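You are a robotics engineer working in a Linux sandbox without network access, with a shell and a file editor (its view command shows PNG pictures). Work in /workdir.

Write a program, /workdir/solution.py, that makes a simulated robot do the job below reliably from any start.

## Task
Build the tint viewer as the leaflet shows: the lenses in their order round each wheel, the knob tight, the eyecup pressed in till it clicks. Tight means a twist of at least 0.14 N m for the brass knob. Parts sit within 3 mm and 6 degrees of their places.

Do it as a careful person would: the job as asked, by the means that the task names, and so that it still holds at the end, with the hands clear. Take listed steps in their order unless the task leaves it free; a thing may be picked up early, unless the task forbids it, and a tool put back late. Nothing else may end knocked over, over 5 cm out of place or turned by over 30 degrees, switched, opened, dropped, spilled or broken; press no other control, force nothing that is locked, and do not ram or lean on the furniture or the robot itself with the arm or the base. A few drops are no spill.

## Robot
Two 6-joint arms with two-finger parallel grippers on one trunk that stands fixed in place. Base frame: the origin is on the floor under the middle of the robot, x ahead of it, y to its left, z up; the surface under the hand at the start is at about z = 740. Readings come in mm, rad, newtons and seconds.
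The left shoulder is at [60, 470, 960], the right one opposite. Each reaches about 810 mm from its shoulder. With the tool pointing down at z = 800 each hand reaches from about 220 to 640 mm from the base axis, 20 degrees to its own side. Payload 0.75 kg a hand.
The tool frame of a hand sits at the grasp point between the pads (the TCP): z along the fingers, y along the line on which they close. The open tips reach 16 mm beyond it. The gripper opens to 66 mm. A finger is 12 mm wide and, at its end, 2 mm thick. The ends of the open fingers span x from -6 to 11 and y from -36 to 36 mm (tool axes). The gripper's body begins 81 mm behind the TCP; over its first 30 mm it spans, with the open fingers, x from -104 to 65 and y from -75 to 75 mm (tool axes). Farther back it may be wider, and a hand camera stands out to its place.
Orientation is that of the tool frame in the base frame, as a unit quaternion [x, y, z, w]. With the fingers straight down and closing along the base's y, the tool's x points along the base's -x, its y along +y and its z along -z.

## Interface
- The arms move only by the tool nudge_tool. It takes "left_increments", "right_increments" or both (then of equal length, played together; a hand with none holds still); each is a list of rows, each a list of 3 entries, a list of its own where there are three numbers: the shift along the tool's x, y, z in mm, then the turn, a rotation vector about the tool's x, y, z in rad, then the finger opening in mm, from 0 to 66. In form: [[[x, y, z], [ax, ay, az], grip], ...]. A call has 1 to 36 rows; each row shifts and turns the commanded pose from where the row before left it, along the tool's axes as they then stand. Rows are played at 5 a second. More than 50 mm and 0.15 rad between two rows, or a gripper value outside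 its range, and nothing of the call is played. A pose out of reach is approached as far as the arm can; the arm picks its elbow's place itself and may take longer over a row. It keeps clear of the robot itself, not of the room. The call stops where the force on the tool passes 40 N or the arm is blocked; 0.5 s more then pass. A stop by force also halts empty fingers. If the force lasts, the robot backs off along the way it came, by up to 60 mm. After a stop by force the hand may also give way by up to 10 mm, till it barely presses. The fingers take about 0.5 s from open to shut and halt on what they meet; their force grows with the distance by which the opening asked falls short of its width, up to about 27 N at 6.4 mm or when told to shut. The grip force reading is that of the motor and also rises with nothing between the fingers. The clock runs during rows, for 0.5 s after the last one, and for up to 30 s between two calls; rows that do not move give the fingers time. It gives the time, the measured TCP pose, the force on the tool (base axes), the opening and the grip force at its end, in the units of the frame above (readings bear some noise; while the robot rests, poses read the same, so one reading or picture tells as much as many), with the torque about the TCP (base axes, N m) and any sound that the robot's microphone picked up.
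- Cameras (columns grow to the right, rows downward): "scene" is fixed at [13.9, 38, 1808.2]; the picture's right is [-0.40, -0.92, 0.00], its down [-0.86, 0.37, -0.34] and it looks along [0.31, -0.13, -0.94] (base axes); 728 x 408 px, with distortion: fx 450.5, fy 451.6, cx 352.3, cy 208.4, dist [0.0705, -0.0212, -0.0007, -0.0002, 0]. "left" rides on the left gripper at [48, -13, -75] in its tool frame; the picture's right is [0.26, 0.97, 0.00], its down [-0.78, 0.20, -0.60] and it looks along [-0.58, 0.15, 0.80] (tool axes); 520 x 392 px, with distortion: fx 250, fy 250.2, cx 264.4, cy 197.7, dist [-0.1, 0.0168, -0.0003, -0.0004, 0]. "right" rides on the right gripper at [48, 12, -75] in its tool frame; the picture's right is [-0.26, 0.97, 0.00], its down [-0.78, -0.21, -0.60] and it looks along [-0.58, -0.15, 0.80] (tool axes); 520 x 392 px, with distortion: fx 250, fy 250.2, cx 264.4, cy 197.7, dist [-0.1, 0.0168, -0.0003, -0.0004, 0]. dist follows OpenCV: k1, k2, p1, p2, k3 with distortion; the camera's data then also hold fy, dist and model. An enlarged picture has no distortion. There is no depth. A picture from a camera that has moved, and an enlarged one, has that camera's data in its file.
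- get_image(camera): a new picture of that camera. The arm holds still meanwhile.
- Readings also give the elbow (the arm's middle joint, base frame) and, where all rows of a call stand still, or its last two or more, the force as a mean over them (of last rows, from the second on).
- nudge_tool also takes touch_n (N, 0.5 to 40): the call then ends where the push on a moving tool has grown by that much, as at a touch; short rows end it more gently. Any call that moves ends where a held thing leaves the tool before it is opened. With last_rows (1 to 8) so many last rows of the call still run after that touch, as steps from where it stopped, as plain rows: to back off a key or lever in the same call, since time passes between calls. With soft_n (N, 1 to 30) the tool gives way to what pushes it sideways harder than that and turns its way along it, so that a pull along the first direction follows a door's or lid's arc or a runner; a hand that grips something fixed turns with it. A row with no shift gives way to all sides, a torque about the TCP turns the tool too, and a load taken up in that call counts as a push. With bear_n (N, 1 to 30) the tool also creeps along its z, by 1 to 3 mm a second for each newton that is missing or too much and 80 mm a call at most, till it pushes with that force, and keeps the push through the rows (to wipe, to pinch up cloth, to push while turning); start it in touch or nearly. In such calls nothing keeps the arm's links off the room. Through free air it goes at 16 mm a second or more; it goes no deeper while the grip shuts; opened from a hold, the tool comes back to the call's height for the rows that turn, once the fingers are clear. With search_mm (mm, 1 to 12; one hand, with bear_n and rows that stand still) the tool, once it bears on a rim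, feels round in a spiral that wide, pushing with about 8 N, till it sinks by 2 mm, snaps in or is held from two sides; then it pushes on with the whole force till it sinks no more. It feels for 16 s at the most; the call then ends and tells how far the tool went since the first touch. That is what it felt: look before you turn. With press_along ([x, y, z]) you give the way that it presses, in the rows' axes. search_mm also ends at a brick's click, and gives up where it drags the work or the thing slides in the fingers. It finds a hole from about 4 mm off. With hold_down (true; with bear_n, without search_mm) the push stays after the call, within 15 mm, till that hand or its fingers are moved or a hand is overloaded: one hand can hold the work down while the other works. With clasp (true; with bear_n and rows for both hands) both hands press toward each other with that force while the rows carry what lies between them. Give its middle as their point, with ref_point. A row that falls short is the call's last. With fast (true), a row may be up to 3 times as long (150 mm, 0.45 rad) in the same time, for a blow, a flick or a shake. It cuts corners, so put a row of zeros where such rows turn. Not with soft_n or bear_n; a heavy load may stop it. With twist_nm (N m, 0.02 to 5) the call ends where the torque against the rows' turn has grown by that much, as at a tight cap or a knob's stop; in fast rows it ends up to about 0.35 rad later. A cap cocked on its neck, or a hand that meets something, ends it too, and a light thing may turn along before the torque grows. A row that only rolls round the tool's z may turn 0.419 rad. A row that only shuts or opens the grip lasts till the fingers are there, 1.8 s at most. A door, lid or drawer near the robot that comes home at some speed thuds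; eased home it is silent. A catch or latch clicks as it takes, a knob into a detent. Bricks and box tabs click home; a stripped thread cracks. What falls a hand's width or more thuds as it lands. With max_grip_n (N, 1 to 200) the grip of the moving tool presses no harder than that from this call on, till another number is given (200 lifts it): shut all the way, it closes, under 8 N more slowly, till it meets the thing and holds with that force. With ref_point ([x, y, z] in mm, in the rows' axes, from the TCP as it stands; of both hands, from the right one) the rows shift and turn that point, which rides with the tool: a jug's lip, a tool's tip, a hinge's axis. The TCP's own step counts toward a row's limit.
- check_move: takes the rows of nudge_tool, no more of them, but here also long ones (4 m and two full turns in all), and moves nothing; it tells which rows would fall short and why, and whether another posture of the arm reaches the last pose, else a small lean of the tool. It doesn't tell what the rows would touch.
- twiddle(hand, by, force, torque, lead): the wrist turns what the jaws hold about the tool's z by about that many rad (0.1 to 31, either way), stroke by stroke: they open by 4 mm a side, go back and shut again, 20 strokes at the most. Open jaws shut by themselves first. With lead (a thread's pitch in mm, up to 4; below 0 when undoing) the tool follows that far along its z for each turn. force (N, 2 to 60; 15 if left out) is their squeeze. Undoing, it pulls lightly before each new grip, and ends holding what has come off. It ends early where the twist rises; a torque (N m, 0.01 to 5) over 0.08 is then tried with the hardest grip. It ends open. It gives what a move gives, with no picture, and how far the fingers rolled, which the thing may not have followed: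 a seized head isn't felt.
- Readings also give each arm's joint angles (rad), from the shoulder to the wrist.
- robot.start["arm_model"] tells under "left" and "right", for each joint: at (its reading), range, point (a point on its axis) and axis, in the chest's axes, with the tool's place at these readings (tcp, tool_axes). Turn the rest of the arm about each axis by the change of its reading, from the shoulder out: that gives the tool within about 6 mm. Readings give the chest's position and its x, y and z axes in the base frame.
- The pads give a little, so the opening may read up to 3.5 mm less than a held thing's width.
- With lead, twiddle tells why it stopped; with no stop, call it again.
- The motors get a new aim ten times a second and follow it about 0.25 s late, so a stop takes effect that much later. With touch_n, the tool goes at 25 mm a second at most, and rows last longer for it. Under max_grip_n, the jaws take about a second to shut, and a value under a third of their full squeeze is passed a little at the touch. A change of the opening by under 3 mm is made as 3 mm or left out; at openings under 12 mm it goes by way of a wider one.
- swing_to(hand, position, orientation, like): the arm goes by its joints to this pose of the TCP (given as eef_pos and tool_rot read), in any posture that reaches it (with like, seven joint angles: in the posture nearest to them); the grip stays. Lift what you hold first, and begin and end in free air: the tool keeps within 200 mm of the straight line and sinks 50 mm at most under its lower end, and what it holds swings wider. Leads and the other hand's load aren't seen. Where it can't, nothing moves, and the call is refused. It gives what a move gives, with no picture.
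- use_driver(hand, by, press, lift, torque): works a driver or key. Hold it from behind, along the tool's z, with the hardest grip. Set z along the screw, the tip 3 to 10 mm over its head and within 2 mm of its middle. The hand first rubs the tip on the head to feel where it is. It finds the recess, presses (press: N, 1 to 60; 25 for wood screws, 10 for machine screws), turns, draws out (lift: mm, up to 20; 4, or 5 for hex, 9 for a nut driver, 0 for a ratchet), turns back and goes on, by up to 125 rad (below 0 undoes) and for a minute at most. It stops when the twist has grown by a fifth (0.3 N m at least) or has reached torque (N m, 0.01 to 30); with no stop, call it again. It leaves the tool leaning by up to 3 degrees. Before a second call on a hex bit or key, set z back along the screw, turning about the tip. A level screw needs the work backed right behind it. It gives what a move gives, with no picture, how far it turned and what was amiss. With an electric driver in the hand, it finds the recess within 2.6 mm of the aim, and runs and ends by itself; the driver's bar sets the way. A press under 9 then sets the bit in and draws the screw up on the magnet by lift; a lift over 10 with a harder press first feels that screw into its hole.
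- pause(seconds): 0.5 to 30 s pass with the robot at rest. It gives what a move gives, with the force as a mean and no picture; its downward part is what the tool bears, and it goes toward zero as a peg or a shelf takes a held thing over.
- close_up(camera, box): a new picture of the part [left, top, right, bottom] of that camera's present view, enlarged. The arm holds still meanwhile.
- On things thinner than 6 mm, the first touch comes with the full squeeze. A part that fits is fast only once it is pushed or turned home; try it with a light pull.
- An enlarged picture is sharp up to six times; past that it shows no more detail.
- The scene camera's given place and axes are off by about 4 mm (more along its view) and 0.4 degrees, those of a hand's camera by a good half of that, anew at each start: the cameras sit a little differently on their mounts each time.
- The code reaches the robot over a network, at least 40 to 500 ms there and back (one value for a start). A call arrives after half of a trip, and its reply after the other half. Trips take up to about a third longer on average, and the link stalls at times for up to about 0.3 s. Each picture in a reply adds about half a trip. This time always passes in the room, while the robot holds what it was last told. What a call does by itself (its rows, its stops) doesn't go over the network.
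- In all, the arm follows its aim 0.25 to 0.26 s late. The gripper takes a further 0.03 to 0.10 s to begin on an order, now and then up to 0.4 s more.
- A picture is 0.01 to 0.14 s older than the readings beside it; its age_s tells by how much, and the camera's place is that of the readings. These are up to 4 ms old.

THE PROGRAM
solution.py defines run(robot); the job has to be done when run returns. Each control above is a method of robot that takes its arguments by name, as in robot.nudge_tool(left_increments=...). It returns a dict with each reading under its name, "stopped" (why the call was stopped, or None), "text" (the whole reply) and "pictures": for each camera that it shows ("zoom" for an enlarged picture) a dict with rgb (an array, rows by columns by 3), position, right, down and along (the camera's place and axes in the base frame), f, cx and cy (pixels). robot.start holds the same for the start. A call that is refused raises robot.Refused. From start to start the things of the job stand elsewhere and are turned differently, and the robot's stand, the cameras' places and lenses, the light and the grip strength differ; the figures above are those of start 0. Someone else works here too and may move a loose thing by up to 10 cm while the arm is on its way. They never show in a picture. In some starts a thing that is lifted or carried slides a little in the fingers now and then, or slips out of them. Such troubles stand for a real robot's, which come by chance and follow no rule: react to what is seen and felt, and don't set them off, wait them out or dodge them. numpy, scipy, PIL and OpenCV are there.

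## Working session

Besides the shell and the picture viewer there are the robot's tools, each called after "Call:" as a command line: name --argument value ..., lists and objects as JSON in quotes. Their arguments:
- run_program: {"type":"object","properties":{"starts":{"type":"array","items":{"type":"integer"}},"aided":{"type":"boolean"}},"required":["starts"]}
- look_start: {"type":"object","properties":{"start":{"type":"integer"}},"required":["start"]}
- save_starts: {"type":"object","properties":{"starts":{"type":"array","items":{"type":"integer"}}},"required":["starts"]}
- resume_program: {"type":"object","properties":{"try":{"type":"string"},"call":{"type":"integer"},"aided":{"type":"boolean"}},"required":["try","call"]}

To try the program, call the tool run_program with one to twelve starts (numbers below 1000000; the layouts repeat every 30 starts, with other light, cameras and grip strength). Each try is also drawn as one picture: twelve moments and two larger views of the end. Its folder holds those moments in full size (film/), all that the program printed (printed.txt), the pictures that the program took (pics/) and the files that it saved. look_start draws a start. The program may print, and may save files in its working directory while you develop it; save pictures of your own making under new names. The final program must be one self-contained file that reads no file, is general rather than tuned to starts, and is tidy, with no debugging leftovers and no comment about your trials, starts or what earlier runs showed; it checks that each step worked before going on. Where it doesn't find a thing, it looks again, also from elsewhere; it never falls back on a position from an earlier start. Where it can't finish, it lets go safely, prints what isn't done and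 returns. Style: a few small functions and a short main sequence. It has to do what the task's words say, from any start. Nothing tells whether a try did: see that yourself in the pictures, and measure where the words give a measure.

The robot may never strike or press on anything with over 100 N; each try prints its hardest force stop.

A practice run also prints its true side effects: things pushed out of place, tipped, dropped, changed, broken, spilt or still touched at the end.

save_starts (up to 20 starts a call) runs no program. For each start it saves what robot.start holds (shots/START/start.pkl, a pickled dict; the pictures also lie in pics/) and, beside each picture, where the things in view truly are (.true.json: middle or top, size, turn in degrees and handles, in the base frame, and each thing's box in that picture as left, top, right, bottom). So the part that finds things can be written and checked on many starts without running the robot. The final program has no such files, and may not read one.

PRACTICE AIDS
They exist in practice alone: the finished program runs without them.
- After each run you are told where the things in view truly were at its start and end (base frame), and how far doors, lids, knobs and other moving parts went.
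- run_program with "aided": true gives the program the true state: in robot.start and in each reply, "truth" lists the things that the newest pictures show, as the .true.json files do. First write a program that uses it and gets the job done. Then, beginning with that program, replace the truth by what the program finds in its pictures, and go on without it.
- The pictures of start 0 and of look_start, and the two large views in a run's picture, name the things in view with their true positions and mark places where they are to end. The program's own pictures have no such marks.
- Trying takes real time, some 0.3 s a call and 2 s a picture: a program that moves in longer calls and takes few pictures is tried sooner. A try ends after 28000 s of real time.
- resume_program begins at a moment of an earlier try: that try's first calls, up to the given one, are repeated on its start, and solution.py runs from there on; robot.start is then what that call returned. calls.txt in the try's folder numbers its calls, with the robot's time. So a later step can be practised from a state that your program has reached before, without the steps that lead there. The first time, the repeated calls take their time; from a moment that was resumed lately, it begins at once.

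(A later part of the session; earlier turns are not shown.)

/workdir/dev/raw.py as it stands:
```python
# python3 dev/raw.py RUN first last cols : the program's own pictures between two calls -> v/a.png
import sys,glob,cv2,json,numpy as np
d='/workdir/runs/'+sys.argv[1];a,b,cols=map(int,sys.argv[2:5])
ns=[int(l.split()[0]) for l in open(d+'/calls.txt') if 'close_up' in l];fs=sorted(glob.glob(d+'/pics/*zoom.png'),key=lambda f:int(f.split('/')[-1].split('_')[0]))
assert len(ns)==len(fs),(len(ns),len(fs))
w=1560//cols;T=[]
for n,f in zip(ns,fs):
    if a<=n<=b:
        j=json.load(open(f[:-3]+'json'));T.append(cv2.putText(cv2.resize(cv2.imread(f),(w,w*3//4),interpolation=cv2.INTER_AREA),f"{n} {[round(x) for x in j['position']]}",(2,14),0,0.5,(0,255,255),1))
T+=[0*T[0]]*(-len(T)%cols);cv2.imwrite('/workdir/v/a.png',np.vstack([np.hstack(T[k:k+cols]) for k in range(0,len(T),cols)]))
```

Call:
run_program --starts '[20,58,80,81,82,83,84,85,86,87,88,89]'

```text
start 20: the program ran to its end; ended at 1586 s after 950 calls; force stops 0; side effects: none; picture: runs/050_start20/film.png
truly, at the start (base frame, mm): tint viewer base middle [499.0, 15.0, 787.0], turned -77.0 degrees; white spacer middle [389.0, 184.0, 755.0], turned -90.0 degrees; white spacer middle [459.0, 184.0, 755.0], turned -90.0 degrees; white spacer middle [389.0, -144.0, 755.0], turned -90.0 degrees; lens wheel middle [583.0, 330.0, 754.0], turned -90.0 degrees; red tint lens middle [457.0, -274.0, 752.0], turned -90.0 degrees; orange tint lens middle [366.0, 382.0, 752.0], turned -170.0 degrees; yellow tint lens middle [387.0, -206.0, 752.0], turned -90.0 degrees; green tint lens middle [457.0, 246.0, 752.0], turned -90.0 degrees; brown tint lens middle [387.0, 314.0, 752.0], turned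 -90.0 degrees; grey tint lens middle [457.0, -342.0, 752.0], turned -90.0 degrees; lens wheel middle [583.0, -290.0, 754.0], turned -90.0 degrees; blue tint lens middle [457.0, 382.0, 752.0], turned -90.0 degrees; teal tint lens middle [387.0, -342.0, 752.0], turned -90.0 degrees; cream tint lens middle [457.0, 314.0, 752.0], turned -90.0 degrees; pink tint lens middle [457.0, -206.0, 752.0], turned -90.0 degrees
truly, at the end (base frame, mm): tint viewer base middle [409.0, 32.0, 787.0], turned -83.0 degrees; white spacer middle [389.0, 29.0, 760.0], turned -97.0 degrees; white spacer middle [389.0, 29.0, 812.0], turned -120.0 degrees; lens wheel middle [389.0, 29.0, 773.0], turned -143.0 degrees; orange tint lens middle [368.0, -20.0, 771.0], turned -107.0 degrees; yellow tint lens middle [422.0, -13.0, 771.0], turned -23.0 degrees; green tint lens middle [443.0, 36.0, 771.0], turned -82.0 degrees; brown tint lens middle [410.0, 79.0, 771.0], turned -159.0 degrees; grey tint lens middle [356.0, 72.0, 771.0], turned -51.0 degrees; lens wheel middle [389.0, 29.0, 799.0], turned -83.0 degrees; blue tint lens middle [336.0, 23.0, 797.0], turned -172.0 degrees; teal tint lens middle [368.0, -21.0, 797.0], turned -69.0 degrees; cream tint lens middle [422.0, -14.0, 797.0], turned -83.0 degrees; pink tint lens middle [443.0, 36.0, 797.0], turned -55.0 degrees; purple tint lens middle [410.0, 79.0, 797.0], turned 92.0 degrees; black tint lens middle [357.0, 72.0, 797.0], turned -112.0 degrees
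[471] purple lens: (let go on purpose)
[701] bridge: (let go on purpose)
[858] The knob is tight at 0.22 N m.
[872] eyecup: (let go on purpose)
[946] The eyecup has clicked, and the tint viewer is built.
[950] real 2284 s, cpu 249 s

start 58: the program ran to its end; ended at 1429 s after 885 calls; force stops 0; side effects: none; picture: runs/050_start58/film.png
truly, at the start (base frame, mm): tint viewer base middle [482.0, -40.0, 787.0], turned -101.0 degrees; white spacer middle [389.0, 134.0, 755.0], turned -90.0 degrees; white spacer middle [459.0, 134.0, 755.0], turned -90.0 degrees; white spacer middle [389.0, -194.0, 755.0], turned -90.0 degrees; lens wheel middle [583.0, 280.0, 754.0], turned -90.0 degrees; red tint lens middle [457.0, -324.0, 752.0], turned -90.0 degrees; orange tint lens middle [371.0, 390.0, 749.0], turned -9.0 degrees; yellow tint lens middle [387.0, -256.0, 752.0], turned -90.0 degrees; green tint lens middle [457.0, 196.0, 752.0], turned -90.0 degrees; brown tint lens middle [387.0, 264.0, 752.0], turned -90.0 degrees; grey tint lens middle [457.0, -392.0, 752.0], turned -90.0 degrees; lens wheel middle [583.0, -340.0, 754.0], turned -90.0 degrees; blue tint lens middle [457.0, 332.0, 752.0], turned -90.0 degrees; teal tint lens middle [387.0, -392.0, 752.0], turned -90.0 degrees; cream tint lens middle [457.0, 264.0, 752.0], turned -90.0 degrees; pink tint lens middle [457.0, -256.0, 752.0], turned -90.0 degrees
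truly, at the end (base frame, mm): tint viewer base middle [405.0, -48.0, 787.0], turned -101.0 degrees; white spacer middle [386.0, -44.0, 786.0], turned -129.0 degrees; white spacer middle [386.0, -44.0, 812.0], turned -105.0 degrees; white spacer middle [386.0, -44.0, 760.0], turned -86.0 degrees; lens wheel middle [386.0, -44.0, 799.0], turned -101.0 degrees; orange tint lens middle [350.0, -85.0, 771.0], turned -128.0 degrees; yellow tint lens middle [404.0, -95.0, 771.0], turned -26.0 degrees; green tint lens middle [439.0, -55.0, 771.0], turned -28.0 degrees; brown tint lens middle [422.0, -3.0, 771.0], turned -161.0 degrees; grey tint lens middle [368.0, 7.0, 771.0], turned 63.0 degrees; lens wheel middle [386.0, -44.0, 773.0], turned -41.0 degrees; blue tint lens middle [333.0, -33.0, 797.0], turned -41.0 degrees; teal tint lens middle [350.0, -84.0, 797.0], turned -72.0 degrees; cream tint lens middle [403.0, -95.0, 797.0], turned -71.0 degrees; pink tint lens middle [438.0, -55.0, 797.0], turned -100.0 degrees; purple tint lens middle [421.0, -4.0, 797.0], turned -55.0 degrees
[373] spacer: (let go on purpose)
[720] knob: (let go on purpose)
[830] The knob is tight at 0.21 N m.
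[881] The eyecup has clicked, and the tint viewer is built.
[885] real 2137 s, cpu 228 s

start 80: the program ran to its end; ended at 1931 s after 1013 calls; force stops 0; side effects: none; picture: runs/050_start80/film.png
truly, at the start (base frame, mm): tint viewer base middle [499.0, 15.0, 787.0], turned -77.0 degrees; white spacer middle [389.0, 184.0, 755.0], turned -90.0 degrees; white spacer middle [459.0, 184.0, 755.0], turned -90.0 degrees; white spacer middle [389.0, -144.0, 755.0], turned -90.0 degrees; lens wheel middle [583.0, 330.0, 754.0], turned -90.0 degrees; red tint lens middle [457.0, -274.0, 752.0], turned -90.0 degrees; orange tint lens middle [366.0, 382.0, 752.0], turned -170.0 degrees; yellow tint lens middle [387.0, -206.0, 752.0], turned -90.0 degrees; green tint lens middle [457.0, 246.0, 752.0], turned -90.0 degrees; brown tint lens middle [387.0, 314.0, 752.0], turned -90.0 degrees; grey tint lens middle [457.0, -342.0, 752.0], turned -90.0 degrees; lens wheel middle [583.0, -290.0, 754.0], turned -90.0 degrees; blue tint lens middle [457.0, 382.0, 752.0], turned -90.0 degrees; teal tint lens middle [387.0, -342.0, 752.0], turned -90.0 degrees; cream tint lens middle [457.0, 314.0, 752.0], turned -90.0 degrees; pink tint lens middle [457.0, -206.0, 752.0], turned -90.0 degrees
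truly, at the end (base frame, mm): tint viewer base middle [406.0, 53.0, 787.0], turned -94.0 degrees; white spacer middle [386.0, 54.0, 786.0], turned -104.0 degrees; lens wheel middle [386.0, 54.0, 773.0], turned -153.0 degrees; orange tint lens middle [356.0, 9.0, 771.0], turned 80.0 degrees; yellow tint lens middle [411.0, 6.0, 771.0], turned -38.0 degrees; green tint lens middle [440.0, 51.0, 771.0], turned -94.0 degrees; brown tint lens middle [416.0, 99.0, 771.0], turned -168.0 degrees; grey tint lens middle [362.0, 102.0, 771.0], turned -78.0 degrees; lens wheel middle [386.0, 54.0, 799.0], turned -33.0 degrees; blue tint lens middle [332.0, 57.0, 797.0], turned 6.0 degrees; teal tint lens middle [357.0, 9.0, 797.0], turned -64.0 degrees; cream tint lens middle [410.0, 6.0, 797.0], turned -139.0 degrees; pink tint lens middle [440.0, 51.0, 797.0], turned -136.0 degrees; purple tint lens middle [415.0, 99.0, 797.0], turned -137.0 degrees; black tint lens middle [362.0, 102.0, 797.0], turned -109.0 degrees; blue bridge plate middle [433.0, 51.0, 819.0], turned -94.0 degrees
[416] spacer: (let go on purpose)
[597] blue lens: (let go on purpose)
[776] bridge: (let go on purpose)
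[931] The knob is tight at 0.23 N m.
[1009] The eyecup has clicked, and the tint viewer is built.
[1013] real 2721 s, cpu 312 s

start 81: the program ran to its end; ended at 1978 s after 1038 calls; force stops 0; side effects: none; picture: runs/050_start81/film.png
truly, at the start (base frame, mm): tint viewer base middle [501.0, 21.0, 787.0], turned 8.0 degrees; white spacer middle [339.0, 184.0, 755.0], turned -90.0 degrees; white spacer middle [409.0, 184.0, 755.0], turned -90.0 degrees; white spacer middle [339.0, -144.0, 755.0], turned -90.0 degrees; lens wheel middle [533.0, 330.0, 754.0], turned -90.0 degrees; red tint lens middle [407.0, -274.0, 752.0], turned -90.0 degrees; orange tint lens middle [337.0, 382.0, 752.0], turned -90.0 degrees; yellow tint lens middle [337.0, -206.0, 752.0], turned -90.0 degrees; green tint lens middle [407.0, 246.0, 752.0], turned -90.0 degrees; brown tint lens middle [315.0, 284.0, 752.0], turned 6.0 degrees; grey tint lens middle [407.0, -342.0, 752.0], turned -90.0 degrees; lens wheel middle [533.0, -290.0, 754.0], turned -90.0 degrees; blue tint lens middle [407.0, 382.0, 752.0], turned -90.0 degrees; teal tint lens middle [337.0, -400.0, 749.0], turned 37.0 degrees; cream tint lens middle [407.0, 314.0, 752.0], turned -90.0 degrees; pink tint lens middle [469.0, -170.0, 752.0], turned -22.0 degrees
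truly, at the end (base frame, mm): tint viewer base middle [341.0, 3.0, 787.0], turned -9.0 degrees; white spacer middle [338.0, -17.0, 812.0], turned -115.0 degrees; lens wheel middle [338.0, -17.0, 799.0], turned -131.0 degrees; orange tint lens middle [380.0, -51.0, 771.0], turned -9.0 degrees; yellow tint lens middle [388.0, 2.0, 771.0], turned -160.0 degrees; green tint lens middle [347.0, 36.0, 771.0], turned -144.0 degrees; grey tint lens middle [288.0, -36.0, 771.0], turned -114.0 degrees; lens wheel middle [338.0, -17.0, 773.0], turned -69.0 degrees; blue tint lens middle [328.0, -70.0, 797.0], turned 152.0 degrees; teal tint lens middle [379.0, -52.0, 797.0], turned 115.0 degrees; cream tint lens middle [389.0, 1.0, 797.0], turned 137.0 degrees; pink tint lens middle [348.0, 36.0, 797.0], turned 13.0 degrees; purple tint lens middle [297.0, 19.0, 797.0], turned -155.0 degrees; black tint lens middle [287.0, -35.0, 797.0], turned -103.0 degrees; blue bridge plate middle [346.0, 30.0, 819.0], turned -9.0 degrees; brass knob middle [338.0, -17.0, 831.0], turned 37.0 degrees
[385] spacer: (let go on purpose)
[717] bridge: (let go on purpose)
[802] knob: (let go on purpose)
[835] knob: the right arm stopped: stopped in row 8 (right hand): the held thing left the tool; the commanded pose is now the measured one
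[979] The knob is tight at 0.23 N m.
[1034] The eyecup has clicked, and the tint viewer is built.
[1038] real 2852 s, cpu 439 s

start 82: the program ran to its end; ended at 1777 s after 1024 calls; force stops 0; side effects: none; picture: runs/050_start82/film.png
truly, at the start (base frame, mm): tint viewer base middle [466.0, -139.0, 787.0], turned -90.0 degrees; white spacer middle [289.0, 34.0, 755.0], turned -90.0 degrees; white spacer middle [359.0, 34.0, 755.0], turned -90.0 degrees; white spacer middle [289.0, -294.0, 755.0], turned -90.0 degrees; lens wheel middle [483.0, 180.0, 754.0], turned -90.0 degrees; red tint lens middle [357.0, -424.0, 752.0], turned -90.0 degrees; orange tint lens middle [327.0, 292.0, 747.0], turned 93.0 degrees; yellow tint lens middle [287.0, -356.0, 752.0], turned -90.0 degrees; green tint lens middle [357.0, 96.0, 752.0], turned -90.0 degrees; brown tint lens middle [287.0, 164.0, 752.0], turned -90.0 degrees; grey tint lens middle [357.0, -492.0, 752.0], turned -90.0 degrees; lens wheel middle [483.0, -440.0, 754.0], turned -90.0 degrees; blue tint lens middle [357.0, 232.0, 752.0], turned -90.0 degrees; teal tint lens middle [274.0, -550.0, 749.0], turned -87.0 degrees; cream tint lens middle [357.0, 164.0, 752.0], turned -90.0 degrees; pink tint lens middle [357.0, -356.0, 752.0], turned -90.0 degrees
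truly, at the end (base frame, mm): tint viewer base middle [306.0, -104.0, 787.0], turned -96.0 degrees; white spacer middle [286.0, -102.0, 760.0], turned -98.0 degrees; white spacer middle [286.0, -102.0, 786.0], turned -100.0 degrees; lens wheel middle [286.0, -102.0, 773.0], turned -97.0 degrees; orange tint lens middle [254.0, -145.0, 771.0], turned -30.0 degrees; yellow tint lens middle [307.0, -152.0, 771.0], turned -142.0 degrees; green tint lens middle [340.0, -108.0, 771.0], turned -145.0 degrees; brown tint lens middle [319.0, -59.0, 771.0], turned -160.0 degrees; grey tint lens middle [265.0, -52.0, 771.0], turned 68.0 degrees; lens wheel middle [286.0, -102.0, 799.0], turned -35.0 degrees; blue tint lens middle [233.0, -97.0, 797.0], turned -35.0 degrees; teal tint lens middle [255.0, -146.0, 797.0], turned 76.0 degrees; cream tint lens middle [309.0, -151.0, 797.0], turned -7.0 degrees; pink tint lens middle [340.0, -107.0, 797.0], turned -76.0 degrees; purple tint lens middle [318.0, -58.0, 797.0], turned 41.0 degrees; black tint lens middle [264.0, -53.0, 797.0], turned -110.0 degrees
[479] wheel: (let go on purpose)
[520] wheel: it had to be set down again
[618] purple lens: (let go on purpose)
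[938] The knob is tight at 0.21 N m.
[950] eyecup: (let go on purpose)
[1020] The eyecup has clicked, and the tint viewer is built.
[1024] real 2424 s, cpu 263 s

start 83: the program ran to its end; ended at 1661 s after 1049 calls; force stops 0; side effects: none; picture: runs/050_start83/film.png
truly, at the start (base frame, mm): tint viewer base middle [409.0, 57.0, 787.0], turned -98.0 degrees; white spacer middle [289.0, 234.0, 755.0], turned -90.0 degrees; white spacer middle [359.0, 234.0, 755.0], turned -90.0 degrees; white spacer middle [289.0, -94.0, 755.0], turned -90.0 degrees; lens wheel middle [483.0, 380.0, 754.0], turned -90.0 degrees; red tint lens middle [343.0, -235.0, 752.0], turned -78.0 degrees; orange tint lens middle [287.0, 432.0, 752.0], turned -90.0 degrees; yellow tint lens middle [303.0, -350.0, 749.0], turned -91.0 degrees; green tint lens middle [357.0, 296.0, 752.0], turned -90.0 degrees; brown tint lens middle [287.0, 364.0, 752.0], turned -90.0 degrees; grey tint lens middle [357.0, -292.0, 752.0], turned -90.0 degrees; lens wheel middle [483.0, -240.0, 754.0], turned -90.0 degrees; blue tint lens middle [357.0, 432.0, 752.0], turned -90.0 degrees; teal tint lens middle [287.0, -292.0, 752.0], turned -90.0 degrees; cream tint lens middle [357.0, 364.0, 752.0], turned -90.0 degrees; pink tint lens middle [357.0, -156.0, 752.0], turned -90.0 degrees
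truly, at the end (base frame, mm): tint viewer base middle [308.0, 45.0, 787.0], turned -95.0 degrees; white spacer middle [288.0, 46.0, 786.0], turned -114.0 degrees; white spacer middle [288.0, 46.0, 812.0], turned -117.0 degrees; lens wheel middle [288.0, 47.0, 799.0], turned -153.0 degrees; orange tint lens middle [256.0, 3.0, 771.0], turned -128.0 degrees; green tint lens middle [341.0, 40.0, 771.0], turned -97.0 degrees; brown tint lens middle [320.0, 90.0, 771.0], turned -171.0 degrees; grey tint lens middle [266.0, 96.0, 771.0], turned -95.0 degrees; lens wheel middle [288.0, 46.0, 773.0], turned -37.0 degrees; blue tint lens middle [235.0, 49.0, 797.0], turned -34.0 degrees; teal tint lens middle [259.0, 1.0, 797.0], turned -79.0 degrees; cream tint lens middle [313.0, -1.0, 797.0], turned -138.0 degrees; pink tint lens middle [342.0, 44.0, 797.0], turned -108.0 degrees; purple tint lens middle [317.0, 92.0, 797.0], turned -152.0 degrees; black tint lens middle [264.0, 94.0, 797.0], turned -108.0 degrees; blue bridge plate middle [406.0, 97.0, 759.0], turned -134.0 degrees
[300] red lens: it is not where it should be
[686] bridge: (let go on purpose)
[738] bridge: the fingers did not get round it
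[777] bridge: the fingers did not get round it
[816] bridge: the fingers did not get round it
[853] bridge: the fingers did not get round it
[890] bridge: the fingers did not get round it
[926] bridge: the fingers did not get round it
[963] bridge: the fingers did not get round it
[1002] bridge: the fingers did not get round it
[1041] bridge: the fingers did not get round it
[1041] The tint viewer is not finished, from this step on: bridge: the fingers did not get round it
[1049] real 2628 s, cpu 366 s

start 84: the program ran to its end; ended at 2273 s after 1158 calls; force stops 0; side effects: none; picture: runs/050_start84/film.png
truly, at the start (base frame, mm): tint viewer base middle [464.0, -24.0, 787.0], turned -106.0 degrees; white spacer middle [289.0, 134.0, 755.0], turned -90.0 degrees; white spacer middle [359.0, 134.0, 755.0], turned -90.0 degrees; white spacer middle [289.0, -194.0, 755.0], turned -90.0 degrees; lens wheel middle [483.0, 280.0, 754.0], turned -90.0 degrees; red tint lens middle [357.0, -324.0, 752.0], turned -90.0 degrees; orange tint lens middle [330.0, 390.0, 749.0], turned 83.0 degrees; yellow tint lens middle [287.0, -256.0, 752.0], turned -90.0 degrees; green tint lens middle [357.0, 196.0, 752.0], turned -90.0 degrees; brown tint lens middle [287.0, 284.0, 752.0], turned -145.0 degrees; grey tint lens middle [357.0, -392.0, 752.0], turned -90.0 degrees; lens wheel middle [483.0, -340.0, 754.0], turned -90.0 degrees; blue tint lens middle [357.0, 332.0, 752.0], turned -90.0 degrees; teal tint lens middle [287.0, -392.0, 752.0], turned -90.0 degrees; cream tint lens middle [357.0, 264.0, 752.0], turned -90.0 degrees; pink tint lens middle [357.0, -256.0, 752.0], turned -90.0 degrees
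truly, at the end (base frame, mm): tint viewer base middle [353.0, -17.0, 787.0], turned -106.0 degrees; white spacer middle [334.0, -11.0, 786.0], turned -85.0 degrees; white spacer middle [334.0, -12.0, 760.0], turned -105.0 degrees; white spacer middle [334.0, -12.0, 812.0], turned -80.0 degrees; lens wheel middle [334.0, -11.0, 773.0], turned -107.0 degrees; red tint lens middle [283.0, 4.0, 771.0], turned -123.0 degrees; orange tint lens middle [295.0, -48.0, 771.0], turned -133.0 degrees; green tint lens middle [386.0, -27.0, 771.0], turned -90.0 degrees; brown tint lens middle [373.0, 26.0, 771.0], turned 138.0 degrees; grey tint lens middle [322.0, 41.0, 771.0], turned 57.0 degrees; lens wheel middle [334.0, -12.0, 799.0], turned -46.0 degrees; blue tint lens middle [282.0, 3.0, 797.0], turned -47.0 degrees; teal tint lens middle [295.0, -49.0, 797.0], turned -76.0 degrees; cream tint lens middle [347.0, -64.0, 797.0], turned -62.0 degrees; black tint lens middle [321.0, 41.0, 797.0], turned -106.0 degrees; blue bridge plate middle [474.0, 37.0, 753.0], turned -131.0 degrees
[290] grey lens: (let go on purpose)
[747] bridge: (let go on purpose)
[827] bridge: the fingers did not get round it
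[868] bridge: the fingers did not get round it
[909] bridge: the fingers did not get round it
[947] bridge: the fingers did not get round it
[988] bridge: the fingers did not get round it
[1029] bridge: the fingers did not get round it
[1067] bridge: the fingers did not get round it
[1108] bridge: the fingers did not get round it
[1149] bridge: the fingers did not get round it
[1149] The tint viewer is not finished, from this step on: bridge: the fingers did not get round it
[1158] real 3001 s, cpu 759 s

start 85: the program ran to its end; ended at 2195 s after 805 calls; force stops 0; side effects: none; picture: runs/050_start85/film.png
truly, at the start (base frame, mm): tint viewer base middle [430.0, -81.0, 787.0], turned -95.0 degrees; white spacer middle [332.0, 91.0, 755.0], turned -92.0 degrees; white spacer middle [402.0, 89.0, 755.0], turned -92.0 degrees; white spacer middle [339.0, -244.0, 755.0], turned -90.0 degrees; lens wheel middle [531.0, 231.0, 754.0], turned -92.0 degrees; red tint lens middle [407.0, -374.0, 752.0], turned -90.0 degrees; orange tint lens middle [337.0, 289.0, 752.0], turned -92.0 degrees; yellow tint lens middle [337.0, -306.0, 752.0], turned -90.0 degrees; green tint lens middle [402.0, 151.0, 752.0], turned -92.0 degrees; brown tint lens middle [335.0, 221.0, 752.0], turned -92.0 degrees; grey tint lens middle [407.0, -442.0, 752.0], turned -90.0 degrees; lens wheel middle [533.0, -390.0, 754.0], turned -90.0 degrees; blue tint lens middle [407.0, 287.0, 752.0], turned -92.0 degrees; teal tint lens middle [337.0, -442.0, 752.0], turned -90.0 degrees; cream tint lens middle [405.0, 219.0, 752.0], turned -92.0 degrees; pink tint lens middle [419.0, -277.0, 752.0], turned -95.0 degrees
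truly, at the end (base frame, mm): tint viewer base middle [347.0, -39.0, 787.0], turned -103.0 degrees; white spacer middle [328.0, -35.0, 760.0], turned -106.0 degrees; white spacer middle [401.0, 92.0, 755.0], turned -92.0 degrees; white spacer middle [339.0, -244.0, 755.0], turned -90.0 degrees; lens wheel middle [328.0, -35.0, 773.0], turned -105.0 degrees; red tint lens middle [408.0, -285.0, 766.0], turned -93.0 degrees; orange tint lens middle [337.0, 292.0, 752.0], turned -92.0 degrees; yellow tint lens middle [337.0, -306.0, 752.0], turned -90.0 degrees; green tint lens middle [380.0, -49.0, 771.0], turned -90.0 degrees; brown tint lens middle [366.0, 3.0, 771.0], turned -166.0 degrees; grey tint lens middle [314.0, 17.0, 771.0], turned 95.0 degrees; lens wheel middle [533.0, -390.0, 754.0], turned -90.0 degrees; blue tint lens middle [407.0, 289.0, 752.0], turned -92.0 degrees; teal tint lens middle [337.0, -442.0, 752.0], turned -90.0 degrees; cream tint lens middle [404.0, 222.0, 752.0], turned -92.0 degrees; pink tint lens middle [419.0, -277.0, 752.0], turned -96.0 degrees
[235] green lens: it is not where it should be
[337] grey lens: (let go on purpose)
[414] red lens: (let go on purpose)
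[452] red lens: a lens has been moved
[516] red lens: a lens has been moved
[800] The tint viewer is not finished, from this step on: a part is nowhere to be seen
[805] real 2985 s, cpu 1054 s

start 86: the program ran to its end; ended at 2106 s after 1174 calls; force stops 5, the hardest at 45 N; side effects: none; picture: runs/050_start86/film.png
truly, at the start (base frame, mm): tint viewer base middle [534.0, -24.0, 787.0], turned 176.0 degrees; white spacer middle [389.0, 134.0, 755.0], turned -90.0 degrees; white spacer middle [459.0, 134.0, 755.0], turned -90.0 degrees; white spacer middle [391.0, -191.0, 755.0], turned -92.0 degrees; lens wheel middle [583.0, 280.0, 754.0], turned -90.0 degrees; red tint lens middle [526.0, -177.0, 752.0], turned 32.0 degrees; orange tint lens middle [387.0, 332.0, 752.0], turned -90.0 degrees; yellow tint lens middle [388.0, -253.0, 752.0], turned -92.0 degrees; green tint lens middle [457.0, 196.0, 752.0], turned -90.0 degrees; brown tint lens middle [366.0, 271.0, 752.0], turned -139.0 degrees; grey tint lens middle [453.0, -391.0, 752.0], turned -92.0 degrees; lens wheel middle [581.0, -343.0, 754.0], turned -92.0 degrees; blue tint lens middle [457.0, 332.0, 752.0], turned -90.0 degrees; teal tint lens middle [384.0, -389.0, 752.0], turned -92.0 degrees; cream tint lens middle [457.0, 264.0, 752.0], turned -90.0 degrees; pink tint lens middle [458.0, -255.0, 752.0], turned -92.0 degrees
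truly, at the end (base frame, mm): tint viewer base middle [397.0, -41.0, 787.0], turned -166.0 degrees; white spacer middle [392.0, -22.0, 760.0], turned -109.0 degrees; white spacer middle [392.0, -22.0, 812.0], turned 157.0 degrees; lens wheel middle [392.0, -22.0, 773.0], turned -107.0 degrees; red tint lens middle [380.0, 31.0, 771.0], turned 3.0 degrees; orange tint lens middle [341.0, -6.0, 771.0], turned -33.0 degrees; yellow tint lens middle [353.0, -59.0, 771.0], turned -92.0 degrees; green tint lens middle [404.0, -74.0, 771.0], turned -78.0 degrees; brown tint lens middle [444.0, -37.0, 771.0], turned 143.0 degrees; grey tint lens middle [431.0, 15.0, 771.0], turned -96.0 degrees; lens wheel middle [392.0, -22.0, 799.0], turned -46.0 degrees; blue tint lens middle [379.0, 30.0, 797.0], turned -132.0 degrees; teal tint lens middle [340.0, -8.0, 797.0], turned -152.0 degrees; cream tint lens middle [353.0, -60.0, 797.0], turned -174.0 degrees; pink tint lens middle [405.0, -75.0, 797.0], turned -48.0 degrees; purple tint lens middle [444.0, -37.0, 797.0], turned -109.0 degrees
[267] brown lens: it is not where it should be
[563] blue lens: (let go on purpose)
[649] cream lens: (let go on purpose)
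[811] bridge: (let go on purpose)
[971] The knob is tight at 0.22 N m.
[1006] pressing the eyecup in: it does not click
[1021] pressing the eyecup in: the right arm stopped: stopped in row 3 (right hand): the force on the tool passed its limit at 41 N (the readings are from after the stop); the commanded pose is now the measured one
[1039] pressing the eyecup in: the right arm stopped: stopped in row 3 (right hand): the force on the tool passed its limit at 45 N (the readings are from after the stop); the commanded pose is now the measured one
[1060] pressing the eyecup in: it does not click
[1078] pressing the eyecup in: it does not click
[1095] pressing the eyecup in: it does not click
[1114] pressing the eyecup in: the right arm stopped: stopped in row 3 (right hand): the force on the tool passed its limit at 40 N (the readings are from after the stop); the commanded pose is now the measured one
[1131] pressing the eyecup in: the right arm stopped: stopped in row 3 (right hand): the force on the tool passed its limit at 41 N (the readings are from after the stop); the commanded pose is now the measured one
[1153] pressing the eyecup in: it does not click
[1168] pressing the eyecup in: the right arm stopped: stopped in row 3 (right hand): the force on the tool passed its limit at 40 N (the readings are from after the stop); the commanded pose is now the measured one
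[1168] The tint viewer is not finished, from this step on: pressing the eyecup in: the right arm stopped: stopped in row 3 (right hand): the force on the tool passed its limit at 40 N (the readings are from after the stop); the commanded pose is now the measured one
[1174] real 3343 s, cpu 346 s

start 87: the program ran to its end; ended at 1732 s after 952 calls; force stops 0; side effects: none; picture: runs/050_start87/film.png
truly, at the start (base frame, mm): tint viewer base middle [549.0, -77.0, 787.0], turned -85.0 degrees; white spacer middle [393.0, 82.0, 755.0], turned -87.0 degrees; white spacer middle [463.0, 85.0, 755.0], turned -87.0 degrees; white spacer middle [389.0, -244.0, 755.0], turned -90.0 degrees; lens wheel middle [580.0, 238.0, 754.0], turned -87.0 degrees; red tint lens middle [457.0, -374.0, 752.0], turned -90.0 degrees; orange tint lens middle [381.0, 279.0, 752.0], turned -87.0 degrees; yellow tint lens middle [387.0, -306.0, 752.0], turned -90.0 degrees; green tint lens middle [458.0, 147.0, 752.0], turned -87.0 degrees; brown tint lens middle [385.0, 211.0, 752.0], turned -87.0 degrees; grey tint lens middle [457.0, -442.0, 752.0], turned -90.0 degrees; lens wheel middle [583.0, -390.0, 754.0], turned -90.0 degrees; blue tint lens middle [451.0, 283.0, 752.0], turned -87.0 degrees; teal tint lens middle [455.0, -499.0, 749.0], turned -4.0 degrees; cream tint lens middle [455.0, 215.0, 752.0], turned -87.0 degrees; pink tint lens middle [457.0, -306.0, 752.0], turned -90.0 degrees
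truly, at the end (base frame, mm): tint viewer base middle [396.0, -53.0, 787.0], turned -92.0 degrees; white spacer middle [376.0, -52.0, 760.0], turned -92.0 degrees; white spacer middle [376.0, -53.0, 786.0], turned -102.0 degrees; white spacer middle [376.0, -53.0, 812.0], turned -64.0 degrees; lens wheel middle [376.0, -52.0, 773.0], turned -92.0 degrees; orange tint lens middle [348.0, -98.0, 771.0], turned -91.0 degrees; yellow tint lens middle [402.0, -100.0, 771.0], turned -19.0 degrees; green tint lens middle [430.0, -54.0, 771.0], turned -105.0 degrees; brown tint lens middle [405.0, -6.0, 771.0], turned -165.0 degrees; grey tint lens middle [351.0, -4.0, 771.0], turned 72.0 degrees; lens wheel middle [376.0, -53.0, 799.0], turned -32.0 degrees; blue tint lens middle [322.0, -51.0, 797.0], turned 162.0 degrees; teal tint lens middle [347.0, -98.0, 797.0], turned 111.0 degrees; cream tint lens middle [401.0, -100.0, 797.0], turned -166.0 degrees; pink tint lens middle [430.0, -55.0, 797.0], turned -78.0 degrees; purple tint lens middle [405.0, -7.0, 797.0], turned -33.0 degrees
[336] orange lens: (let go on purpose)
[434] spacer: (let go on purpose)
[643] teal lens: (let go on purpose)
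[894] The knob is tight at 0.23 N m.
[948] The eyecup has clicked, and the tint viewer is built.
[952] real 2245 s, cpu 203 s

start 88: the program ran to its end; ended at 1541 s after 936 calls; force stops 0; side effects: none; picture: runs/050_start88/film.png
truly, at the start (base frame, mm): tint viewer base middle [482.0, -41.0, 787.0], turned -101.0 degrees; white spacer middle [389.0, 134.0, 755.0], turned -90.0 degrees; white spacer middle [459.0, 134.0, 755.0], turned -90.0 degrees; white spacer middle [389.0, -194.0, 755.0], turned -90.0 degrees; lens wheel middle [583.0, 280.0, 754.0], turned -90.0 degrees; red tint lens middle [457.0, -324.0, 752.0], turned -90.0 degrees; orange tint lens middle [371.0, 390.0, 749.0], turned -9.0 degrees; yellow tint lens middle [387.0, -256.0, 752.0], turned -90.0 degrees; green tint lens middle [457.0, 196.0, 752.0], turned -90.0 degrees; brown tint lens middle [387.0, 264.0, 752.0], turned -90.0 degrees; grey tint lens middle [457.0, -392.0, 752.0], turned -90.0 degrees; lens wheel middle [583.0, -340.0, 754.0], turned -90.0 degrees; blue tint lens middle [457.0, 332.0, 752.0], turned -90.0 degrees; teal tint lens middle [387.0, -392.0, 752.0], turned -90.0 degrees; cream tint lens middle [457.0, 264.0, 752.0], turned -90.0 degrees; pink tint lens middle [457.0, -256.0, 752.0], turned -90.0 degrees
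truly, at the end (base frame, mm): tint viewer base middle [399.0, -43.0, 787.0], turned -104.0 degrees; white spacer middle [379.0, -37.0, 786.0], turned -106.0 degrees; white spacer middle [379.0, -38.0, 812.0], turned -106.0 degrees; white spacer middle [379.0, -38.0, 760.0], turned -90.0 degrees; lens wheel middle [379.0, -37.0, 799.0], turned -104.0 degrees; orange tint lens middle [342.0, -76.0, 771.0], turned 141.0 degrees; yellow tint lens middle [394.0, -89.0, 771.0], turned -29.0 degrees; green tint lens middle [432.0, -50.0, 771.0], turned -134.0 degrees; brown tint lens middle [417.0, 1.0, 771.0], turned 16.0 degrees; grey tint lens middle [364.0, 15.0, 771.0], turned -12.0 degrees; lens wheel middle [379.0, -37.0, 773.0], turned -44.0 degrees; blue tint lens middle [326.0, -24.0, 797.0], turned -45.0 degrees; teal tint lens middle [341.0, -76.0, 797.0], turned 2.0 degrees; cream tint lens middle [394.0, -90.0, 797.0], turned -64.0 degrees; pink tint lens middle [432.0, -51.0, 797.0], turned -105.0 degrees; purple tint lens middle [416.0, 1.0, 797.0], turned -57.0 degrees
[539] blue lens: (let go on purpose)
[736] bridge: (let go on purpose)
[881] The knob is tight at 0.21 N m.
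[932] The eyecup has clicked, and the tint viewer is built.
[936] real 2145 s, cpu 189 s

start 89: the program ran to its end; ended at 1826 s after 896 calls; force stops 0; side effects: none; picture: runs/050_start89/film.png
truly, at the start (base frame, mm): tint viewer base middle [464.0, -84.0, 787.0], turned -104.0 degrees; white spacer middle [331.0, 95.0, 755.0], turned -93.0 degrees; white spacer middle [401.0, 92.0, 755.0], turned -93.0 degrees; white spacer middle [341.0, -243.0, 755.0], turned -91.0 degrees; lens wheel middle [532.0, 231.0, 754.0], turned -93.0 degrees; red tint lens middle [407.0, -374.0, 752.0], turned -91.0 degrees; orange tint lens middle [339.0, 293.0, 752.0], turned -93.0 degrees; yellow tint lens middle [338.0, -305.0, 752.0], turned -91.0 degrees; green tint lens middle [402.0, 154.0, 752.0], turned -93.0 degrees; brown tint lens middle [315.0, 229.0, 752.0], turned 167.0 degrees; grey tint lens middle [407.0, -442.0, 752.0], turned -91.0 degrees; lens wheel middle [533.0, -391.0, 754.0], turned -91.0 degrees; blue tint lens middle [409.0, 289.0, 752.0], turned -93.0 degrees; teal tint lens middle [321.0, -499.0, 749.0], turned -158.0 degrees; cream tint lens middle [406.0, 222.0, 752.0], turned -93.0 degrees; pink tint lens middle [408.0, -306.0, 752.0], turned -91.0 degrees
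truly, at the end (base frame, mm): tint viewer base middle [354.0, -47.0, 787.0], turned -102.0 degrees; white spacer middle [334.0, -43.0, 760.0], turned -106.0 degrees; white spacer middle [334.0, -43.0, 786.0], turned -100.0 degrees; lens wheel middle [334.0, -43.0, 773.0], turned -102.0 degrees; orange tint lens middle [298.0, -83.0, 771.0], turned 118.0 degrees; yellow tint lens middle [351.0, -95.0, 771.0], turned -28.0 degrees; green tint lens middle [387.0, -54.0, 771.0], turned -89.0 degrees; brown tint lens middle [371.0, -3.0, 771.0], turned 51.0 degrees; grey tint lens middle [318.0, 9.0, 771.0], turned 62.0 degrees; lens wheel middle [334.0, -43.0, 799.0], turned -42.0 degrees; blue tint lens middle [282.0, -31.0, 797.0], turned -35.0 degrees; teal tint lens middle [298.0, -83.0, 797.0], turned -1.0 degrees; cream tint lens middle [351.0, -94.0, 797.0], turned 177.0 degrees; pink tint lens middle [387.0, -54.0, 797.0], turned -103.0 degrees; purple tint lens middle [370.0, -3.0, 797.0], turned -43.0 degrees; black tint lens middle [318.0, 9.0, 797.0], turned -106.0 degrees
[528] blue lens: (let go on purpose)
[734] knob: (let go on purpose)
[839] The knob is tight at 0.23 N m.
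[852] eyecup: (let go on purpose)
[892] The eyecup has clicked, and the tint viewer is built.
[896] real 2292 s, cpu 180 s
```

```bash
cd /workdir; awk -F'[][ ]' '$2>=965 && $2<=1040' runs/050_start86/dbg.txt | cut -c1-170; python3 dev/raw.py 050_start86 972 1030 3
```

```text
[965 1807s]   roll -0.53 twist 0.24 lag 0.057 [-0.04 -0.02  0.  ] [ 0.5 -0.7 -1.2] 
[966 1808s]   roll -0.48 twist 0.24 lag 0.056 [-0.12 -0.08 -0.01] [-2.3 -2.9  0.4] 
[967 1810s]   grip 42 gap 42.0 [-0.   0.   0.3] [ 0.   0.  -1.6]
[971 1814s]   sight KNOB [-1.7 -0.6  0.9] [0. 0. 0.] 0.87
[971 1814s] !! The knob is tight at 0.22 N m.
[971 1814s] == checkpoint step 27 eyecup
[971 1814s] route right lean 0.07 facing 30 43 from [ 584. -200.  745.] to [403. -74. 818.] 
[973 1818s]   sight EYECUP [-1.7 -1.3 -0.2] [ 0. -0. -0.] 0.94
[978 1825s]   settle 0 [ 0.5 -0.4 -0. ] [ 0.   0.1 -0.2]
[979 1825s]   sight EYECUP [-0.1  0.2 -0.1] [ 0. -0. -0.] 0.93
[980 1827s]   grip 0 gap 39.8 [-0.1 -0.2 -0.1] [-0.1 -0.1 -0.1]
[983 1832s]   hold True [ 1.  -0.6 -1.3] [ 0.4 -0.9 -0. ] 0.93 gap 39.6
[984 1832s]   work [-1.5 -0.1  0.2] [0.  0.  0.5] post 0.7 wheel -0.0 [0.63, 0.53]
[985 1837s]   settle 0 [-1.   0.1 -0.7] [ 0.  -0.1  0.1]
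[987 1840s]   lower 8>7.3(1.0) 2>2.9(1.4) -2>1.7(1.1) | [0.2 1.1 1.7] [ 0.3 -0.4  0.2]
[989 1842s]   grip 50 gap 49.6 [ 0.2 -0.2 -0. ] [-0.  -0.1  0. ]
[992 1845s]   sight EYECUP [-0.   0.5 -1.4] [-0. -0. -0.] 0.91
[992 1845s] == checkpoint step 28 pressing the eyecup in
[994 1847s]   work [-0.5 -0.3 -0. ] [0.  0.  0.1] post -0.1 wheel 0.1 [0.66, 0.59]
[996 1852s]   settle 0 [-0.5 -0.1  0.9] [ 0.1 -0.1  0.2]
[998 1854s]   push 6 [-0.1 -0.  -0.1] [-0.1 -0.1  0.1] [ 0.5  3.  12.5] [-1.  9.  3.  2.  3.  3.] gap 32.4
[999 1856s]   push 11 [-0.1 -0.  -0.1] [ 0.  -0.1  0.1] [ 2.7  3.1 18. ] [-0. 21.  8.  1.  7.  3.] gap 32.6
[1000 1857s]   push 16 [-0.4 -0.  -0.3] [-0.1 -0.3  0.2] [ 1.3  1.2 21.6] [-2. 33. 15.  4.  8.  2.] gap 32.4
[1001 1858s]   push 20 [-0.5 -0.  -0.3] [-0.2 -0.4  0.3] [ 2.9  3.4 24.1] [-3. 41. 21.  7.  8.  1.] gap 32.6
[1002 1860s]   push 24 [-0.5 -0.1 -0.4] [-0.1 -0.3  0.3] [ 2.8  4.  29.5] [-2. 49. 28.  5.  8.  2.] gap 32.6
[1003 1861s]   push 27 [-0.4 -0.1 -0.5] [-0.2 -0.4  0.2] [ 4.1  6.7 38.6] [-2. 56. 32.  6.  8.  1.] gap 32.6
[1004 1864s]   push 0 [ 0.1 -0.1  0.3] [-0.1  0.1  0. ] [-0.1  0.4 10.1] [ 0. -5. -3. -0. -2.  3.] gap 32.6
[1006 1867s] !! pressing the eyecup in: it does not click
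[1012 1872s]   work [0.3 0.2 0.1] [0.  0.  0.1] post 0.0 wheel 0.2 [0.65, 0.48]
[1014 1878s]   settle 0 [-0.1  0.7  0.4] [0.1 0.  0.1]
[1016 1880s]   push 6 [ 0.   0.1 -0.2] [-0.  -0.   0.1] [ 1.   1.7 11.6] [-1.  7.  6.  1.  1.  1.] gap 32.6
[1017 1882s]   push 11 [ 0.   0.2 -0.3] [ 0.  -0.1  0.1] [ 1.5  0.7 18.2] [-1. 19. 13.  1.  3.  1.] gap 32.6
[1018 1883s]   push 16 [-0.3  0.1 -0.4] [ 0.  -0.1  0.1] [ 0.6  0.6 21.4] [-1. 30. 20.  0.  3.  2.] gap 32.6
[1019 1884s]   push 20 [-0.2  0.2 -0.5] [ 0.  -0.2  0.2] [ 1.5  3.5 28.8] [-1. 38. 26.  1.  5.  1.] gap 32.6
[1020 1886s]   push 24 [-0.2  0.2 -0.5] [ 0.  -0.2  0.1] [ 2.   3.4 33.9] [-1. 47. 32.  1.  5. -0.] gap 32.6
[1021 1887s]   STOP nudge_tool stopped in row 3 (right hand): the force on the tool passed its limit at 41 N (the readings are from after the stop); the commanded pose is
[1021 1887s]   TEXT stopped in row 3 (right hand): the force on the tool passed its limit at 41 N (the readings are from after the stop); the commanded pose is now the me
[1021 1887s] !! pressing the eyecup in: the right arm stopped: stopped in row 3 (right hand): the force on the tool passed its limit at 41 N (the readings are from after 
[1029 1896s]   work [ 0.  -0.   0.1] [0. 0. 0.] post -0.0 wheel 0.2 [0.65, 0.53]
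[1031 1901s]   settle 0 [-0.9  0.   0.4] [-0. -0.  0.]
[1033 1904s]   push 6 [ 0.   0.1 -0.2] [ 0.1 -0.1 -0.1] [-1.9 -1.4 13.4] [-1.  7.  5.  1.  1. -3.] gap 32.8
[1034 1905s]   push 11 [-0.2  0.1 -0.3] [ 0.2 -0.2  0. ] [-0.2 -0.3 16.6] [-1. 20.  8.  1.  6. -1.] gap 32.8
[1035 1906s]   push 16 [-0.5 -0.  -0.3] [ 0.1 -0.1  0.1] [ 1.3  2.9 19.3] [-1. 31. 16.  1.  5. -0.] gap 32.8
[1036 1908s]   push 20 [-0.3  0.  -0.5] [ 0.2 -0.2  0.1] [ 0.4  2.3 27.6] [-1. 40. 21.  0.  8. -0.] gap 32.8
[1037 1909s]   push 24 [-0.3  0.1 -0.5] [ 0.2 -0.2  0. ] [ 3.6  4.9 32.1] [-1. 48. 28.  1.  8. -1.] gap 32.8
[1038 1910s]   push 27 [-0.3 -0.1 -0.4] [ 0.2 -0.2  0. ] [ 2.8  2.6 33.7] [-0. 55. 32. -0.  7. -1.] gap 32.8
[1039 1912s]   STOP nudge_tool stopped in row 3 (right hand): the force on the tool passed its limit at 45 N (the readings are from after the stop); the commanded pose is
[1039 1912s]   TEXT stopped in row 3 (right hand): the force on the tool passed its limit at 45 N (the readings are from after the stop); the commanded pose is now the me
[1039 1912s] !! pressing the eyecup in: the right arm stopped: stopped in row 3 (right hand): the force on the tool passed its limit at 45 N (the readings are from after 
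```

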